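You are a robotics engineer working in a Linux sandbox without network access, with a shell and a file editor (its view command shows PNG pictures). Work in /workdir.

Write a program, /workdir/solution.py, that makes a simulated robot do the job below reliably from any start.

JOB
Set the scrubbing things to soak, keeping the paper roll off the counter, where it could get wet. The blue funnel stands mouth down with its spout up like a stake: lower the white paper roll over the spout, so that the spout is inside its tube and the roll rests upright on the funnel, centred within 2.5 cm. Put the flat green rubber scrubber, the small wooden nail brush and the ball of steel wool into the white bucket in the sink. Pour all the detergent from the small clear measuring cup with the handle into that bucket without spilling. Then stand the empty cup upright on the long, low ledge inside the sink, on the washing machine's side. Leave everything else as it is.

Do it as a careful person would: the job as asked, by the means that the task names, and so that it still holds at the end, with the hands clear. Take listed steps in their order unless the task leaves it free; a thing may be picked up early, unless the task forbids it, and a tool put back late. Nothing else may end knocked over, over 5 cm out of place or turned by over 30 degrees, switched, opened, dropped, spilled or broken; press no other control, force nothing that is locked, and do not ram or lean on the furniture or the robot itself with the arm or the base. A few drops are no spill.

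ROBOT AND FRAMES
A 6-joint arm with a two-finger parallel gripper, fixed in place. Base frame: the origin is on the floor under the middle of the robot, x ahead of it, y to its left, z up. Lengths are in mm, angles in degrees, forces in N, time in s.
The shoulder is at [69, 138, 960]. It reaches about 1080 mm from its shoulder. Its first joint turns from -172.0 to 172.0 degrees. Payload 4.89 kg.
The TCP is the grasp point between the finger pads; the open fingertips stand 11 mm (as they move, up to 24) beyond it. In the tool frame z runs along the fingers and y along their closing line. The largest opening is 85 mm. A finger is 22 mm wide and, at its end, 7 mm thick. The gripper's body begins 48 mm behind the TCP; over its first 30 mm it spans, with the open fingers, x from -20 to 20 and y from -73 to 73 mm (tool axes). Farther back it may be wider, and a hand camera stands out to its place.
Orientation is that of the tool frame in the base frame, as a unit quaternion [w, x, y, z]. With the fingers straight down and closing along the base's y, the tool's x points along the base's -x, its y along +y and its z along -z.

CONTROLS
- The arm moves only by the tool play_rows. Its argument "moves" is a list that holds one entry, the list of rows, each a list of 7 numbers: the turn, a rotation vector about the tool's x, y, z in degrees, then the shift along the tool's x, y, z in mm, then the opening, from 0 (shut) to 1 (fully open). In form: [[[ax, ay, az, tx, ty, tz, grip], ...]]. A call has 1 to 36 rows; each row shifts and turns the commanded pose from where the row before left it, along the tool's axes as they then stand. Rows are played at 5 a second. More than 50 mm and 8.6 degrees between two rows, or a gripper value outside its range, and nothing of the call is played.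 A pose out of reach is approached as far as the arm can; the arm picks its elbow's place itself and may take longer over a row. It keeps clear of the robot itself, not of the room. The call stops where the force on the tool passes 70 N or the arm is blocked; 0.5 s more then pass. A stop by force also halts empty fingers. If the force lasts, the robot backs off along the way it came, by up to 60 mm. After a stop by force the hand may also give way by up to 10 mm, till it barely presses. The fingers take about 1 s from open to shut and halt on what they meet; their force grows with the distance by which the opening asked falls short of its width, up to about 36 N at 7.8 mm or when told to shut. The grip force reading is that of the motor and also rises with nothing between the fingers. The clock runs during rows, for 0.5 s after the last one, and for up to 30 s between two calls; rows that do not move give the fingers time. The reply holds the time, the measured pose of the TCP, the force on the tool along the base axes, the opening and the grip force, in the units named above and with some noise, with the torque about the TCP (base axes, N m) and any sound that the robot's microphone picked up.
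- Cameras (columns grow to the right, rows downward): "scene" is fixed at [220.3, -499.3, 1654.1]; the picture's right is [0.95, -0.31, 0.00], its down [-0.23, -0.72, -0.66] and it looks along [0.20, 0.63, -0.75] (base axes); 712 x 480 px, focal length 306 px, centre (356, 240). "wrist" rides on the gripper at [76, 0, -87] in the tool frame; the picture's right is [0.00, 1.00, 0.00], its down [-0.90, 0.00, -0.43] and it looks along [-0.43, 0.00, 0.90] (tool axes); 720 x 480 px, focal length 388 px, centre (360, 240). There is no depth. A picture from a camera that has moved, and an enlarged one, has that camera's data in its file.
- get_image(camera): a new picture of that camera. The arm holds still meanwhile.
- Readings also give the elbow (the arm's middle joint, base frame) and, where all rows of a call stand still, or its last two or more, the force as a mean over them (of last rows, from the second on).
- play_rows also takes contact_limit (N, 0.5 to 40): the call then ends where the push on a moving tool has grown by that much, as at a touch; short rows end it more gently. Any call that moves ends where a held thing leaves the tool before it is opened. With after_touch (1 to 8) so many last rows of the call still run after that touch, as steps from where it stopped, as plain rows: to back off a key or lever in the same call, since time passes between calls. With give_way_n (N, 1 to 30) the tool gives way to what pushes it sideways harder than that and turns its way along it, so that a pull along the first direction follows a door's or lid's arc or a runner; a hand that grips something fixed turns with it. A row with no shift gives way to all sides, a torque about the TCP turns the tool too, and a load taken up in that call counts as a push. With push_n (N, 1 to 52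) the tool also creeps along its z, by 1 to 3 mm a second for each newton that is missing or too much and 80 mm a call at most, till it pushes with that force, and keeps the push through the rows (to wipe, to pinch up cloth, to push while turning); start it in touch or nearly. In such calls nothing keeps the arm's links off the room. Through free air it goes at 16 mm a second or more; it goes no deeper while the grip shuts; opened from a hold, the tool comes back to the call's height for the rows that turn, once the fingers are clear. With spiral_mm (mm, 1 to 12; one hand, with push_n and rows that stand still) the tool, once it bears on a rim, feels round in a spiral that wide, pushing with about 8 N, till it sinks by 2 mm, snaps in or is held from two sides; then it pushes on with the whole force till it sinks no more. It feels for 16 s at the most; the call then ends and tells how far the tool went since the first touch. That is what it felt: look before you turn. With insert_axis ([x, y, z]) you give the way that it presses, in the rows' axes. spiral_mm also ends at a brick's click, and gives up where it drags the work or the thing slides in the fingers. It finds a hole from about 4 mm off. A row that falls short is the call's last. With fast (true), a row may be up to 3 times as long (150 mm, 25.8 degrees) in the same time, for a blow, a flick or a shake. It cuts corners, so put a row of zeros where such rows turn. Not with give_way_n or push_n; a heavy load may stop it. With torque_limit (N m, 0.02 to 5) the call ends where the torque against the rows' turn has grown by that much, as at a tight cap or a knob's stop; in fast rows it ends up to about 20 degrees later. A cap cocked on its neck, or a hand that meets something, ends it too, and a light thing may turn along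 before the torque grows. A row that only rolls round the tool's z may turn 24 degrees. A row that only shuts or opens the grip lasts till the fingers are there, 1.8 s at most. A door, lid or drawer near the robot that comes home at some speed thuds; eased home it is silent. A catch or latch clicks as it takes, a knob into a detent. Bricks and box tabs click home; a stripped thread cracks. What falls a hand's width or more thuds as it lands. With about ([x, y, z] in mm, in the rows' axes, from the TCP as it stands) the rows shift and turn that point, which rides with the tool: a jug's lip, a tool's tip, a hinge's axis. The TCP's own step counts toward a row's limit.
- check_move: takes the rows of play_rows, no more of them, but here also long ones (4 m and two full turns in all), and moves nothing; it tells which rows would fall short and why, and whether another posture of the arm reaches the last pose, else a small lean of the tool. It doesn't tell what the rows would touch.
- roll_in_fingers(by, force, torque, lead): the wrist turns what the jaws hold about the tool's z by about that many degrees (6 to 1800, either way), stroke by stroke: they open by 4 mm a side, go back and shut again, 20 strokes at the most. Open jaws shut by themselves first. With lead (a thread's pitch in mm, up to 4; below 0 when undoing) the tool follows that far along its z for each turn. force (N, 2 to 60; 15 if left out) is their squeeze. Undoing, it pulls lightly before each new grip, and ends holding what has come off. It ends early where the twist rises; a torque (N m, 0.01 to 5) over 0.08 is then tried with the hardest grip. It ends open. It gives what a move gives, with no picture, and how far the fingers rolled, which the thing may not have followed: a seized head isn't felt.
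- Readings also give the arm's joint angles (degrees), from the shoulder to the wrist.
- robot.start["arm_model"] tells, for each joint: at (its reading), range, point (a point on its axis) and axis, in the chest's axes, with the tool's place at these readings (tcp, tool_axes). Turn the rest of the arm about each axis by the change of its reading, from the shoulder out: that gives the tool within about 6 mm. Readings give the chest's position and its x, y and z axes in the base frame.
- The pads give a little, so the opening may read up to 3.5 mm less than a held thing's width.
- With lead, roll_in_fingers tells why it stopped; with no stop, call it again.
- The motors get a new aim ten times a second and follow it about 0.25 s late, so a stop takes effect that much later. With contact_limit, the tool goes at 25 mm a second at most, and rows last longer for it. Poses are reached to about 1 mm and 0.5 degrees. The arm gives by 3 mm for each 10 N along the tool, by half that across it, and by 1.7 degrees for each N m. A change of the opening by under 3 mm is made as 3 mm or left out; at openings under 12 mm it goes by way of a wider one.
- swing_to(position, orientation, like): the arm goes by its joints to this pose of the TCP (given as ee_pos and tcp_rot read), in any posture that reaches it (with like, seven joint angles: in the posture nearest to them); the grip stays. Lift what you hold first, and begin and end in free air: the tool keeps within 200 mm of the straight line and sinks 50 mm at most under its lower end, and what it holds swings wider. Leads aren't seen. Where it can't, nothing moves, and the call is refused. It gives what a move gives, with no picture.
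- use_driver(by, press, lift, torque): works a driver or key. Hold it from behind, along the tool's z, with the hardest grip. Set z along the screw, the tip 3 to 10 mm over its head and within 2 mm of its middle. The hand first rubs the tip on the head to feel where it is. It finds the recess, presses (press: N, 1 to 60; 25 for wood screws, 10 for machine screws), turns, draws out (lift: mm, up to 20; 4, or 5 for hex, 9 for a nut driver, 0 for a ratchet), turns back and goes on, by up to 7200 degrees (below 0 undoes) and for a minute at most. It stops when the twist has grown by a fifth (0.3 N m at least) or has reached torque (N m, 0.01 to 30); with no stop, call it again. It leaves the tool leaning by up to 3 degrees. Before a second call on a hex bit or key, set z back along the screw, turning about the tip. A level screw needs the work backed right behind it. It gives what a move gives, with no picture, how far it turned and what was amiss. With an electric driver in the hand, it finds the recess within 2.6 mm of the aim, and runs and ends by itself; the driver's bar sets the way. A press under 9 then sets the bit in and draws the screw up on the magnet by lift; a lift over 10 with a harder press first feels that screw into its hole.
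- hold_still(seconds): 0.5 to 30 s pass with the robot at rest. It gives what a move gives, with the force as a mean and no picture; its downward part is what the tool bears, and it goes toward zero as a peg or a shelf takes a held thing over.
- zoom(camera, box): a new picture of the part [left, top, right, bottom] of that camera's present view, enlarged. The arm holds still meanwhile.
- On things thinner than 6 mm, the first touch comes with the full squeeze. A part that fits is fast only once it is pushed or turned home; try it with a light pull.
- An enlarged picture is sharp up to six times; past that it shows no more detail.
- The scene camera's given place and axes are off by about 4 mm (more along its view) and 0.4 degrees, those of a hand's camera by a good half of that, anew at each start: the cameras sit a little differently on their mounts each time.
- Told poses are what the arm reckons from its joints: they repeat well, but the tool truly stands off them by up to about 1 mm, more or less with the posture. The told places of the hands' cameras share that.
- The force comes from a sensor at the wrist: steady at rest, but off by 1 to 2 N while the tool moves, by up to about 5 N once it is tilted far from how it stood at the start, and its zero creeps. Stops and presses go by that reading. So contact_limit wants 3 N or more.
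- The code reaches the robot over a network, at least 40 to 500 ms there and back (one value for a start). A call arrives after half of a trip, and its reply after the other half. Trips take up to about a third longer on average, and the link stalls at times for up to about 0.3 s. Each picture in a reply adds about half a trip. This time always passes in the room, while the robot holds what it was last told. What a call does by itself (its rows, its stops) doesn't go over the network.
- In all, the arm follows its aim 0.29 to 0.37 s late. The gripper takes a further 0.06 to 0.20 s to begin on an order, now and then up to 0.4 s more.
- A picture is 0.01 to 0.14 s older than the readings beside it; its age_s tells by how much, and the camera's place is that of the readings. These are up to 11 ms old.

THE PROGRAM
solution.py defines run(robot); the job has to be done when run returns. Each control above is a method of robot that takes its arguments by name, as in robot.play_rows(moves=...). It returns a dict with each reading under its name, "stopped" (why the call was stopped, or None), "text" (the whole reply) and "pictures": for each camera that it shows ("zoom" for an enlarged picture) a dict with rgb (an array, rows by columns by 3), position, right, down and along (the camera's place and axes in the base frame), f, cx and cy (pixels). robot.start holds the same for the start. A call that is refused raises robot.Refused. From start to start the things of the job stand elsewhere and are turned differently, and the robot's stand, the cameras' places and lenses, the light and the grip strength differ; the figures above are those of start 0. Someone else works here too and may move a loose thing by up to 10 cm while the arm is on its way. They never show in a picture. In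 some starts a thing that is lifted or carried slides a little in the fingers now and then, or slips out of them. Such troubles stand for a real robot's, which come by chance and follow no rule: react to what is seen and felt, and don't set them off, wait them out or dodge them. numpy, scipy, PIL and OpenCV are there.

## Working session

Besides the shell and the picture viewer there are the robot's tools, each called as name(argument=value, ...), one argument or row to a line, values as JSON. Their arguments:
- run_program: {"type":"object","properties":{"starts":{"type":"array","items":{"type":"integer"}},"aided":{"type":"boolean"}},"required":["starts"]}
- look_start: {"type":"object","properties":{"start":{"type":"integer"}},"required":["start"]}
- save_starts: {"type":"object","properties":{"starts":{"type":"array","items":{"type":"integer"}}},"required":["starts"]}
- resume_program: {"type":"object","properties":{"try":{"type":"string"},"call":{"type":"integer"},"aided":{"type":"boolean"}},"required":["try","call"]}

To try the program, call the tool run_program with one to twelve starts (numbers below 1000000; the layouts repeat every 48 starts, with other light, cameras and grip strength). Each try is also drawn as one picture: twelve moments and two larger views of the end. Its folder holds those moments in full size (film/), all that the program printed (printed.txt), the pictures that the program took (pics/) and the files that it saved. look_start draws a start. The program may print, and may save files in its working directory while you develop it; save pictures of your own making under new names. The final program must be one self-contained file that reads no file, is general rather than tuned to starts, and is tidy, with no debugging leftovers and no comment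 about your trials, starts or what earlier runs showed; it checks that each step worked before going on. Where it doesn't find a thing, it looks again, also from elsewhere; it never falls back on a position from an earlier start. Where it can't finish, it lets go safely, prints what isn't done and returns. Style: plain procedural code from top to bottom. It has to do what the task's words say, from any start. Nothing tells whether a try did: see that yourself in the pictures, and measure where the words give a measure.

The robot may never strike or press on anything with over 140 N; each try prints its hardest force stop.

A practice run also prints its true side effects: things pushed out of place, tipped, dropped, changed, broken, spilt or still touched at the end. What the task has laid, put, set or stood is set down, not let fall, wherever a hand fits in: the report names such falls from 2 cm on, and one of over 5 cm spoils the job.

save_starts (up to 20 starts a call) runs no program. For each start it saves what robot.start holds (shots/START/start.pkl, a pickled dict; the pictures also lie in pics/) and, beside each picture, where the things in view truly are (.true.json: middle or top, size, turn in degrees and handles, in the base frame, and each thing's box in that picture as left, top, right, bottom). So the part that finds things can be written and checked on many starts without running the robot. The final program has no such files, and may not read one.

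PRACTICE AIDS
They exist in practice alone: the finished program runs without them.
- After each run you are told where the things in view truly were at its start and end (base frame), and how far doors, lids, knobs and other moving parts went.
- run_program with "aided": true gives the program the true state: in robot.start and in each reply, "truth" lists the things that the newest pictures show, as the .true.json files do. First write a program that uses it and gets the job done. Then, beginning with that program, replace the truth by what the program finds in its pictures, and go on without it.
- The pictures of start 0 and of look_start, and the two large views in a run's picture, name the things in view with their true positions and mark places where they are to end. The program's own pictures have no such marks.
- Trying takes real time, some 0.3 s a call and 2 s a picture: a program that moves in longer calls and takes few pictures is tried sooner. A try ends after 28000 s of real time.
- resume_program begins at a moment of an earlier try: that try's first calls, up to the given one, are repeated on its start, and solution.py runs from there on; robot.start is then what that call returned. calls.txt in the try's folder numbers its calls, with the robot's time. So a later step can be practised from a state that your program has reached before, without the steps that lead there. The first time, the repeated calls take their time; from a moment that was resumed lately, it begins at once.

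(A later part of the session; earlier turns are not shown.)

View /workdir/tmp/m.png

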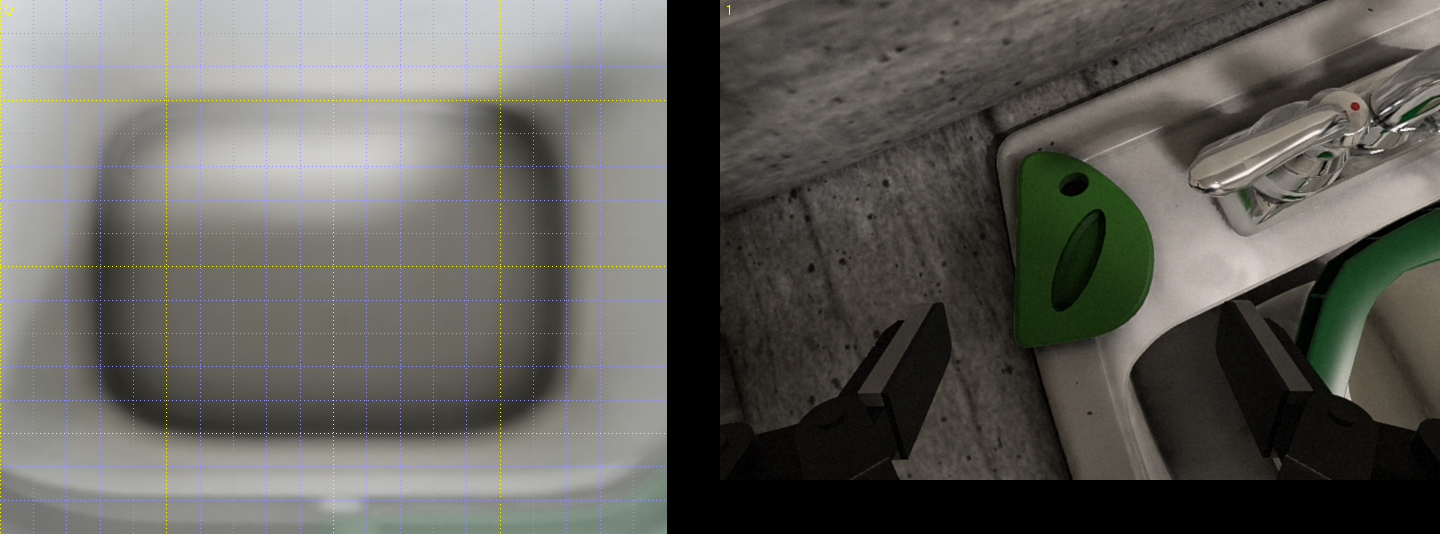

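```bash
cd /workdir; ls; ls src dev runs | head -100; wc -l src/*.py solution.py; cat dev/mk.sh
```

```text
__pycache__
dev
pics
runs
shots
solution.py
src
start0
tmp
dev:
avg.py
base.py
calib.py
calib2.py
ed.py
mk.sh
mont.py
off.py
t1.py
t10.py
t11.py
t12.py
t13.py
t14.py
t15.py
t16.py
t17.py
t18.py
t19.py
t2.py
t20.py
t21.py
t3.py
t4.py
t5.py
t6.py
t7.py
t8.py
t9.py
tab.py
views.py
vis.py
x_aided.py
x_survey.py
x_t.py

runs:
002_start1
004_start0
005_start0
006_start0
007_start0
008_start0
009_start22
009_start9
010_start11
010_start15
010_start17
010_start20
010_start3
010_start31
010_start32
010_start33
010_start34
010_start4
011_start17
012_start17
013_start0
014_start0
014_start7
015_start7
016_start7
017_start7
018_start0
019_start6
019_start7
019_start8
020_start12
020_start14
020_start2
020_start3
020_start4
020_start5
020_start6
020_start8
021_start1
021_start20
022_start1
022_start11
022_start20
022_start29

src:
05_log.py
10_head.py
20_arm.py
30_room.py
40_move.py
50_see.py
60_find.py
70_handle.py
80_steps.py
     3 src/05_log.py
    94 src/10_head.py
    82 src/20_arm.py
   106 src/30_room.py
   173 src/40_move.py
   229 src/50_see.py
   210 src/60_find.py
   202 src/70_handle.py
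   176 src/80_steps.py
  1275 solution.py
  2550 total
#!/bin/bash
# build solution.py from the parts, with an optional test ending
cd /workdir; cat src/[0-9]*.py $1 > solution.py; python3 -m py_compile solution.py && wc -l solution.py
```

```bash
cd /workdir; cat src/05_log.py src/10_head.py src/20_arm.py src/30_room.py src/40_move.py
```

```text
def log(*a):
    import numpy as np
    print('  .',*[np.round(x,2 if abs(x)<1.01 else 0) if isinstance(x,(float,np.floating)) else np.round(x).astype(int) if isinstance(x,np.ndarray) else x for x in a])
"""Set the scrubbing things to soak, with the paper roll stood on the funnel.

Lengths are in mm, angles in degrees, forces in N; poses are 4x4 matrices. All places are
in the sink's frame, which is found from the pictures: its origin is on the floor under the
middle of the ledge, x points to the back wall, y away from the washing machine, z up.
"""
from contextlib import suppress
from itertools import product
from types import SimpleNamespace

import cv2
import numpy as np
from scipy.ndimage import gaussian_filter, map_coordinates
from scipy.optimize import least_squares
from scipy.spatial.transform import Rotation

X, Y, Z = np.eye(3)
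S = SimpleNamespace()                      # what is known about the robot and the room


class Trouble(Exception):
    """A step did not work out."""


class NoWay(Trouble):
    """The arm has no clear way to where it should go; nothing has moved."""


# ---------------------------------------------------------------- geometry

def turn(axis, degrees):
    """The pose(s) turned about an axis through the origin."""
    vector = np.radians(degrees)[..., None] * np.asarray(axis, float)
    pose = np.broadcast_to(np.eye(4), vector.shape[:-1] + (4, 4)).copy()
    matrices = Rotation.from_rotvec(vector.reshape(-1, 3)).as_matrix()
    pose[..., :3, :3] = matrices.reshape(vector.shape[:-1] + (3, 3))
    return pose


def shift(x, y=None, z=None):
    """The pose(s) shifted by a vector, or by its three parts."""
    vector = np.asarray(x, float) if y is None else np.stack(np.broadcast_arrays(x, y, z), -1)
    pose = np.broadcast_to(np.eye(4), vector.shape[:-1] + (4, 4)).copy()
    pose[..., :3, 3] = vector
    return pose


def place(pose):
    return pose[..., :3, 3]


def moved(pose, points):
    """Points (M, 3), given in the frame(s) `pose`, in the outer frame."""
    return np.asarray(points, float) @ np.swapaxes(pose[..., :3, :3], -1, -2) + place(pose)[..., None, :]


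def inverse(pose):
    return np.linalg.inv(pose)


def norm(vectors):
    return np.sqrt((np.asarray(vectors) ** 2).sum(-1))


def heading(vector):
    return np.degrees(np.arctan2(vector[..., 1], vector[..., 0]))


def tilt(pose):
    """How far the z axis of the pose(s) is from upright."""
    return np.degrees(np.arccos(np.clip(pose[..., 2, 2], -1, 1)))


def grid(*axes):
    """Every combination of the given values, as one flat array for each axis."""
    return [a.ravel() for a in np.meshgrid(*[np.asarray(a, float) for a in axes], indexing="ij")]


def hand(yaw, lean=0.0, sway=0.0):
    """Fingers down and closing along `yaw`, then leant about that line and swayed across it."""
    return turn(Z, np.asarray(yaw) - 90) @ turn(Y, 180 - np.asarray(lean)) @ turn(X, sway)


def outline(half_x, half_y, radius, z=0.0, count=48):
    """Points round a rounded oblong, their tangents and their outward directions."""
    a = np.linspace(0, 2 * np.pi, 361)[:-1] + 0.001
    dense = radius * np.c_[np.cos(a), np.sin(a)] + np.sign(np.c_[np.cos(a), np.sin(a)]) * [half_x - radius, half_y - radius]
    dense = np.vstack([dense, dense[:1]])
    way = np.r_[0, np.cumsum(norm(np.diff(dense, axis=0)))]
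    at = np.linspace(0, way[-1], count, endpoint=False)
    x, y, a = (np.interp(at, way, part) for part in (*dense.T, np.r_[a, a[0] + 2 * np.pi]))
    return np.c_[x, y, 0 * x + z], np.c_[-np.sin(a), np.cos(a), 0 * a], np.c_[np.cos(a), np.sin(a), 0 * a]


# ---------------------------------------------------------------- the arm

UPPER_ARM, FOREARM, SIDE_STEP, WRIST, HAND = 425.0, 392.0, 134.0, 100.0, 242.0
JOINT_LOW = np.array([-165, -90, 12, -62, 24, -171])
JOINT_HIGH = np.array([165, 108, 158, 268, 142, 171])
OPEN, CAMERA_BALL = 85.0, (80, 0, -97, 22)
MAST = np.array([(-135, -180, -160, -135, -180, 560, 30),    # rods in the frame of the first joint
                 (-120, -130, 570, -95, -160, 595, 88)], float)


def joints(poses):
    """Elbow-up joint angles for tool poses; NaN where a pose is out of reach."""
    local = inverse(S.arm) @ poses
    x, z = local[..., :3, 0], local[..., :3, 2]
    wrist = place(local) - HAND * z
    with np.errstate(invalid="ignore"):
        pan = np.arctan2(wrist[..., 1], wrist[..., 0]) - np.arcsin(SIDE_STEP / norm(wrist[..., :2]))
        ahead = np.stack([np.cos(pan), np.sin(pan), 0 * pan], -1)
        swing = np.arccos(np.clip((z * np.cross(Z, ahead)).sum(-1), -1, 1))
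        pitch = np.arctan2(-(z * ahead).sum(-1), -z[..., 2])
        link = ahead * np.cos(pitch)[..., None] - Z * np.sin(pitch)[..., None]
        out, up = ((wrist - WRIST * link) * ahead).sum(-1), (wrist - WRIST * link)[..., 2]
        elbow = np.arccos((out ** 2 + up ** 2 - UPPER_ARM ** 2 - FOREARM ** 2) / (2 * UPPER_ARM * FOREARM))
        lift = np.arctan2(out, up) - np.arctan2(FOREARM * np.sin(elbow), UPPER_ARM + FOREARM * np.cos(elbow))
        roll = np.arctan2((x * np.cross(link, z)).sum(-1), -(x * link).sum(-1))
        angles = np.degrees(np.stack([pan, lift, elbow, lift + elbow - pitch, swing, roll], -1))
        angles[~((angles > JOINT_LOW) & (angles < JOINT_HIGH)).all(-1)] = np.nan
    return angles


def reachable(poses):
    return ~np.isnan(joints(poses)[..., 0])


def rod(start, end, radius, count):
    """A row of balls (x, y, z, radius)."""
    return np.c_[np.linspace(start, end, count), np.full(count, radius)]


def tip_reach(opening):
    """How far the fingertips stand beyond the TCP."""
    return np.sqrt(57.0 ** 2 - (opening / 2 - 6) ** 2) - 33


def hand_balls(opening):
    """Balls that fill the hand in the tool's frame, and the room that each would like to have."""
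    h, tip = opening / 2, tip_reach(opening)
    pads = [(x, h + y, tip - z, 0.5) for x in (0, 10.5) for y in (0.5, 7) for z in (0.5, 9, 18)]
    pads += [(5, h + 10.5, tip - z, 2.5) for z in (9, 18, 28)] + [(8, h + 4, tip - 28, 3.5)]
    links = [(8, h + 10, tip - 43, 7), (7, h + 26, tip - 48, 8), (5, 40 + 0.63 * h, -43 - 0.42 * h, 8),
             (5, 54 + 0.26 * h, -62 - 0.52 * h, 8), (13, h + 4, tip - 55, 7), (13, 9 + h / 2, -60, 7),
             (0, 24, -80, 20), (0, 48, -72, 12)]
    quarter = np.array(pads + links)
    wish = np.r_[np.full(len(pads), 4.0), np.full(len(links), 10.0)]
    body = np.array([(0, 0, -67, 20), (0, 0, -122, 42), (0, 0, -155, 41), CAMERA_BALL,
                     (52, 0, -115, 12), (-44, 0, -100, 27)])
    balls = np.vstack([quarter * [sx, sy, 1, 1] for sx in (1, -1) for sy in (1, -1)] + [body])
    balls, first = np.unique(balls, axis=0, return_index=True)
    return balls, np.r_[np.tile(wish, 4), np.full(len(body), 14.0)][first]


LINK_BALLS = (np.vstack([rod((0, 138, 200), (0, 138, 425), 58, 4), rod((0, 10, 425), (0, 150, 425), 64, 3)]),
              rod((0, 7, 60), (0, 7, 392), 42, 11),
              np.vstack([rod((0, -20, 0), (0, 134, 0), 43, 7), rod((-24, 134, 0), (100, 134, 0), 43, 5)]),
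              rod((0, 0, -268), (0, 0, -185), 42, 4))
FOREARM_BALLS = slice(len(LINK_BALLS[0]), len(LINK_BALLS[0]) + len(LINK_BALLS[1]))


def robot_balls(poses, opening, load):
    """Centres (N, M, 3), radii and wished-for room of balls that fill the arm, hand and load."""
    q = joints(poses)
    upper = S.arm @ turn(Z, q[:, 0]) @ turn(Y, q[:, 1])
    fore = upper @ shift(0, 0, UPPER_ARM) @ turn(Y, q[:, 2])
    wrist = fore @ shift(0, 0, FOREARM) @ turn(Y, -q[:, 3])
    parts = [(pose, balls, np.full(len(balls), 20.0)) for pose, balls in zip((upper, fore, wrist, poses), LINK_BALLS)]
    parts.append((poses, *hand_balls(opening)))
    if load is not None:
        parts.append((poses, load, np.full(len(load), 5.0)))
    centres = np.concatenate([moved(pose, balls[:, :3]) for pose, balls, _ in parts], 1)
    return centres, np.concatenate([b[:, 3] for _, b, _ in parts]), np.concatenate([w for _, _, w in parts])


# ---------------------------------------------------------------- the room and the things

COUNTER, SINK_RIM, LEDGE, SINK_FLOOR, BUCKET_FLOOR, BUCKET_RIM = 914.0, 928.0, 828.0, 622.0, 627.0, 878.0
SINK_MIDDLE = np.array([74.0, 236.3])
ROLL_RADIUS, TUBE_RADIUS, ROLL_HEIGHT = 56.0, 20.3, 230.0
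FUNNEL_RADIUS, FUNNEL_HEIGHT = 57.5, 125.0
CUP_HEIGHT, CUP_MOUTH, CUP_FOOT = 86.0, (36.5, 22.5), (32.0, 19.5)
SEAT, POUR_ANGLE = 969.0, 120.0            # where the roll rests on the funnel; how far the cup is tipped
SQUEEZED = {"roll": 31.0, "scrubber": 60.0, "brush": 35.0, "wool": 42.0, "cup": 40.0}   # in the grip
FAR = 3000.0
FIXED_BOXES = np.array([                                     # x, y and z from and to
    (-251, -160, -224, FAR, 0, COUNTER), (-209, -162, -55, 528, 0, SINK_RIM),       # front of the sink
    (-251, FAR, -224, -45, 0, COUNTER), (-251, FAR, 515, FAR, 0, COUNTER),          # counter beside it
    (220, 353, 140, 510, 0, SINK_RIM), (305, 353, -45, 510, 0, SINK_RIM),           # tap deck and back rim
    (340, FAR, -224, FAR, 0, COUNTER), (195, FAR, -224, 150, 0, LEDGE + 3),
    (-251, FAR, -224, 35, 0, LEDGE), (-251, FAR, -224, FAR, 0, SINK_FLOOR),
    (380, FAR, -224, FAR, 0, 1016), (-251, FAR, 688, FAR, 0, 1016),                 # splashbacks
    (400, FAR, -FAR, FAR, 0, FAR), (-FAR, FAR, 708, FAR, 0, FAR),                   # walls
    (33, 95, 673, FAR, 1186, 1246), (24, 104, 698, FAR, 1105, 1240),                # night light and outlet
    (-700, -120, 672, FAR, 1220, FAR),                                              # picture frame
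    (-700, FAR, -FAR, -254, 0, 940), (-80, FAR, -FAR, -258, 0, 1105),               # washing machine
    (250, 305, 256, 420, 0, 945)], float)                                           # base of the tap
FIXED_RODS = np.array([                                      # two ends and a radius
    (276, 339, 945, 270, 335, 1008, 16), (270, 335, 1008, 240, 314, 1036, 16),      # spout
    (240, 314, 1036, 180, 274, 1040, 16), (180, 274, 1040, 148, 251, 1014, 18),
    (276, 390, 945, 276, 390, 968, 25), (273, 392, 993, 273, 450, 996, 10),         # tap handles
    (277, 288, 945, 277, 288, 968, 25), (277, 286, 993, 282, 224, 996, 10),
    (162, 19, 830, 162, 19, 935, 22), (190, 19, 830, 190, 19, 935, 22),             # soap bottles
    (176, 19, 935, 170, 19, 975, 24), (251, 53, 830, 246, 53, 968, 36)], float)
HANDLE_LINE = np.array([(0, -140, 872), (112, -140, 884), (175, -86, 888), (180, 0, 889),
                        (175, 86, 888), (112, 140, 884), (0, 140, 872)], float)     # the bucket's handle

# Each loose thing as a stack of slabs in its own frame (origin under its middle):
# half length, half width, corner radius, bottom, top.
SLABS = {"roll": [(56, 56, 56, 0, ROLL_HEIGHT)],
         "funnel": [(57.5, 57.5, 57.5, 0, 30), (38, 38, 38, 30, 55), (12, 12, 12, 55, FUNNEL_HEIGHT)],
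         "scrubber": [(46, 33, 28, 0, 14)],
         "brush": [(47.5, 18, 10, 0, 34)],
         "wool": [(37, 37, 37, 0, 35)],
         "cup": [(34.5, 21.3, 20, 0, 43), (36.5, 22.5, 21, 43, CUP_HEIGHT)],
         "unseen": [(320, 90, 10, 0, ROLL_HEIGHT)],          # where the roll may be until it is found
         "berth": [(76, 76, 76, 0, ROLL_HEIGHT + 20)]}       # kept free round the roll on the funnel


def meet(*distances):
    """Distance to the common part of solids whose faces are square to one another."""
    outside = np.sqrt(sum(np.maximum(d, 0) ** 2 for d in distances))
    return outside + np.minimum(np.maximum.reduce(distances), 0)


def rounded(x, y, half_x, half_y, radius):
    return meet(abs(x) - half_x + radius, abs(y) - half_y + radius) - radius


def rod_distance(points, start, end, radius):
    span = end - start
    along = np.clip((points - start) @ span / (span @ span), 0, 1)
    return norm(points - start - along[:, None] * span) - radius


def room_distance(points, without=()):
    """Distance from points (M, 3) to the nearest surface; below zero inside something."""
    x, y, z = points.T
    side = abs(y - SINK_MIDDLE[1]) + 0.0004 * (x - SINK_MIDDLE[0]) ** 2
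    best = meet(np.maximum(275.5 - 0.09 * np.maximum(911 - z, 0) - side, side - 312), abs(x - 72) - 281, z - SINK_RIM)
    for x0, x1, y0, y1, _, z1 in FIXED_BOXES[FIXED_BOXES[:, 4] == 0]:
        best = np.minimum(best, meet(np.maximum(x0 - x, x - x1), np.maximum(y0 - y, y - y1), z - z1))
    for x0, x1, y0, y1, z0, z1 in FIXED_BOXES[FIXED_BOXES[:, 4] > 0]:
        best = np.minimum(best, meet(np.maximum(x0 - x, x - x1), y0 - y, np.maximum(z0 - z, z - z1)))
    for row in MAST:
        best = np.minimum(best, rod_distance(points, *moved(S.arm, row[:6].reshape(2, 3)), row[6]))
    low = np.flatnonzero(z < 1140)
    rods = [(r[:3], r[3:6], r[6]) for r in FIXED_RODS]
    if "bucket" in S.things:
        line = moved(S.things["bucket"], HANDLE_LINE)
        rods += [(a, b, 17) for a, b in zip(line, line[1:])]
        u, v, w = moved(inverse(S.things["bucket"]), points[low]).T
        rise = np.clip((w - BUCKET_FLOOR) / (BUCKET_RIM - BUCKET_FLOOR), 0, 1)
        wall = rounded(u, v, 137 + 42 * rise, 101 + 21 * rise, 50 + 48 * rise)
        shell = np.minimum(meet(abs(wall) - 5, w - BUCKET_RIM - 2), meet(wall, w - BUCKET_FLOOR))
        best[low] = np.minimum(best[low], shell)
    best[low] = np.minimum.reduce([best[low]] + [rod_distance(points[low], *r) for r in rods])
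    for name in SLABS.keys() & S.things.keys() - set(without):
        u, v, w = moved(inverse(S.things[name]), points).T
        for half_x, half_y, radius, bottom, top in SLABS[name]:
            best = np.minimum(best, meet(rounded(u, v, half_x, half_y, radius), np.maximum(bottom - w, w - top)))
    return best


def crowding(poses, opening, load=None, without=(), spare=0.0):
    """For tool poses of any shape: the least gap to the room, and a cost for too little room."""
    flat = poses.reshape(-1, 4, 4)
    gap, cost = np.full(len(flat), -FAR), np.full(len(flat), np.inf)
    usable = np.flatnonzero(reachable(flat))
    for first in range(0, len(usable), 200):
        part = usable[first:first + 200]
        centres, radii, wish = robot_balls(flat[part], opening, load)
        gaps = room_distance(centres.reshape(-1, 3), without).reshape(len(part), -1) - radii
        lens = moved(flat[part], [CAMERA_BALL[:3]])
        gaps[:, FOREARM_BALLS] = np.minimum(gaps[:, FOREARM_BALLS], norm(centres[:, FOREARM_BALLS] - lens) - 75)
        gap[part] = gaps.min(1)
        want = np.maximum(1 - gaps / (wish + spare), 0) ** 2
        cost[part] = 10 * want.max(1) + 0.2 * want.sum(1)
    return gap.reshape(poses.shape[:-2]), cost.reshape(poses.shape[:-2])


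# ---------------------------------------------------------------- moving

BRISK, CAREFUL, GENTLE, POURING = (45.0, 8.0), (28.0, 6.0), (12.0, 4.0), (8.0, 2.5)    # mm and degrees for each row
HUBS = np.array(list(product((-40, -170), (240, 80, 400), (1080, 1180, 1290))), float)


def note(reply):
    """Keep the readings of a reply."""
    w, x, y, z = reply["tcp_rot"]
    pose = shift(reply["ee_pos"])
    pose[:3, :3] = Rotation.from_quat([x, y, z, w]).as_matrix()
    S.pose = inverse(S.sink) @ pose
    S.width, S.force = reply["gripper_width"], np.array(reply["force"])
    return reply


def between(start, end, shares, laps=0):
    """Poses on the straight way. The turn about the vertical, with `laps` full turns added,
    is kept apart from the rest, so that a held thing which is upright at both ends stays so."""
    shares = np.asarray(shares, float)
    _, _, z, w = Rotation.from_matrix(end[:3, :3] @ start[:3, :3].T).as_quat(canonical=True)
    yaw = 2 * np.degrees(np.arctan2(z, w))
    rest = Rotation.from_matrix((turn(Z, -yaw) @ end)[:3, :3] @ start[:3, :3].T).as_rotvec()
    poses = turn(Z, (yaw + 360 * laps) * shares) @ turn(rest, np.degrees(shares)) @ start
    poses[:, :3, 3] = place(start) + shares[:, None] * (place(end) - place(start))
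    return poses


def steps(path):
    """The shift and the turn from each pose of a path to the next, in the tool's own axes."""
    relative = inverse(path[:-1]) @ path[1:]
    return place(relative), np.degrees(Rotation.from_matrix(relative[:, :3, :3]).as_rotvec())


def leg(start, end, laps=0):
    """The straight way as a path of closely spaced poses."""
    shifts, turns = steps(between(start, end, np.linspace(0, 1, 9), laps))
    count = int(max(norm(shifts).sum() / 12, norm(turns).sum() / 4)) + 2
    return between(start, end, np.linspace(0, 1, count), laps)


def timed(path, pace):
    """Poses along a path, one for each row, that start and stop softly."""
    shifts, turns = steps(path)
    work = np.r_[0, np.cumsum(np.maximum(norm(shifts) / pace[0], norm(turns) / pace[1]) + 1e-6)]
    for count in range(2, 1000):
        speed = np.minimum(np.minimum(np.arange(count) + 1, count - np.arange(count)) / 3, 1)
        if speed.sum() >= work[-1]:
            break
    index = np.interp(np.cumsum(speed) / speed.sum() * work[-1], work, np.arange(len(path)))
    whole = np.minimum(index.astype(int), len(path) - 2)
    return np.array([between(path[i], path[i + 1], [share])[0] for i, share in zip(whole, index - whole)])


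def play(poses, **options):
    """One call that takes the tool through these poses."""
    shifts, turns = steps(np.concatenate([S.pose[None], poses]))
    rows = np.c_[turns, shifts, np.full(len(poses), S.opening / OPEN)]
    reply = note(S.robot.play_rows(moves=[rows.tolist()], **options))
    if S.held and reply["stopped"]:
        pause(0.6)
    if S.held and S.width < 0.5 * SQUEEZED[S.held]:
        name, (x, y, _) = S.held, place(S.pose @ inverse(S.grip))
        S.things[name], S.held, S.load = shift(x, y, COUNTER), None, None
        raise Trouble("the %s slipped out of the fingers" % name)
    return reply


def follow(paths, pace):
    """Play paths one after the other, in as few calls as they fit into."""
    calls = [[]]
    for path in paths:
        pieces = min(len(timed(path, pace)) // 30 + 1, len(path) - 1)
        cuts = np.linspace(0, len(path) - 1, pieces + 1).round().astype(int)
        for a, b in zip(cuts, cuts[1:]):
            poses = list(timed(path[a:b + 1], pace))
            if len(calls[-1]) + len(poses) > 35:
                calls.append([])
            calls[-1] += poses
    for poses in filter(None, calls):
        reply = play(np.array(poses + poses[-1:]))
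        if reply["stopped"] or norm(place(S.pose) - place(poses[-1])) > 12:
            raise Trouble("a move was cut short: %s" % (reply["stopped"] or "the arm did not get there"))


def glide(goal, pace=CAREFUL):
    """Move straight to a pose."""
    follow([leg(S.pose, goal)], pace)


def feel(goal, limit=4.0, step=4.0):
    """Move slowly and straight to a pose, or until something is touched. True at a touch."""
    while True:
        count = int(norm(place(goal) - place(S.pose)) / step) + 1
        if play(between(S.pose, goal, np.arange(1, count + 1) / count)[:36], contact_limit=limit)["stopped"]:
            return True
        if count <= 36:
            return False


def set_opening(opening):
    S.opening = float(np.clip(opening, 0, OPEN))
    note(S.robot.play_rows(moves=[[[0, 0, 0, 0, 0, 0, S.opening / OPEN]]]))
    return S.width


def pause(seconds):
    return note(S.robot.hold_still(seconds=seconds))


def unbroken(paths):
    """Whether the arm can follow each path (..., N, 4, 4) without a jump of a joint."""
    with np.errstate(invalid="ignore"):
        return (abs(np.diff(joints(paths), axis=-2)) < 60).all((-1, -2))


def route(start, goal, opening, load=None, without=()):
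    """A short way with room around it, as a list of paths; None if there is none."""
    p, q = place(start), place(goal)
    corners = [(p, q)] + [(np.r_[p[:2], max(p[2], z)], np.r_[q[:2], max(q[2], z)]) for z in (1050, 1130, 1220, 1300)]
    corners += [(p + a * (hub - p), q + b * (hub - q)) for hub in HUBS for a, b in product((0, 0.4, 1), repeat=2) if a or b]
    corners.sort(key=lambda c: norm(c[0] - p) + norm(c[1] - c[0]) + norm(q - c[1]))
    spin = np.nan_to_num(joints(goal)[5] - joints(start)[5])
    laps = min((0, 1, -1), key=lambda n: abs(np.unwrap(
        heading(between(start, goal, np.linspace(0, 1, 40), n)[:, :3, 1]), period=360)[[0, -1]] @ [-1, 1] + spin))
    end_gap, end_cost = crowding(np.array([start, goal]), opening, load, without, spare=15)
    end_gap, end_cost = end_gap[np.isfinite(end_cost)].min(initial=FAR), end_cost[np.isfinite(end_cost)].max(initial=0)
    best, best_cost = None, np.inf
    for a, b in corners:
        stops = [start, shift(a - p) @ start, shift(b - q) @ goal, goal]
        paths = [leg(stops[0], stops[1]), leg(stops[1], stops[2], laps), leg(stops[2], stops[3])]
        way = np.concatenate(paths)
        if not unbroken(way[reachable(way).argmax() if reachable(way)[:6].any() else 0:]):
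            continue
        gap, cost = crowding(way[reachable(way)], opening, load, without, spare=15)
        if gap.min() >= min(8, end_gap - 1) and cost.max() + 0.01 * len(way) < best_cost:
            best, best_cost = [path for path in paths if norm((path[-1] - path[0]).ravel()) > 0.01], cost.max() + 0.01 * len(way)
            if cost.max() <= end_cost + 0.05:
                break
    return best


def travel(goal, pace=BRISK):
    """Move to a pose by a way that is clear of the room."""
    paths = route(S.pose, goal, max(S.width, S.opening), S.load)
    if paths is None:
        raise NoWay("no clear way")
    follow(paths, pace)


def ways_in(poses, directions, length, count=5):
    """Straight ways (N, count, 4, 4) that come to the poses from `length` along `directions`."""
    return shift(np.asarray(directions)[..., None, :] * np.linspace(length, 0, count)[:, None]) @ poses[:, None]


def back_off(length, pace=CAREFUL):
    """Leave a tight place upward or backward, whichever has more room."""
    directions = np.array([Z, Z - S.pose[:3, 2], -S.pose[:3, 2], 2 * Z - S.pose[:3, 2] + X * -0.8])
    for share in (1, 0.6, 0.3):
        ways = ways_in(np.array([S.pose] * len(directions)), directions / norm(directions)[:, None], share * length, 9)
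        cost = crowding(ways[:, :-1], max(S.width, S.opening), S.load)[1].sum(1) + 0.3 * np.arange(len(ways))
        if np.isfinite(cost.min()):
            return glide(ways[cost.argmin(), 0], pace)


def open_wide():
    """Open the empty hand fully, after backing off if there is no room for that."""
    if S.opening < OPEN:
        if crowding(S.pose[None], OPEN)[0][0] < 3:
            back_off(50)
        set_opening(OPEN)
```

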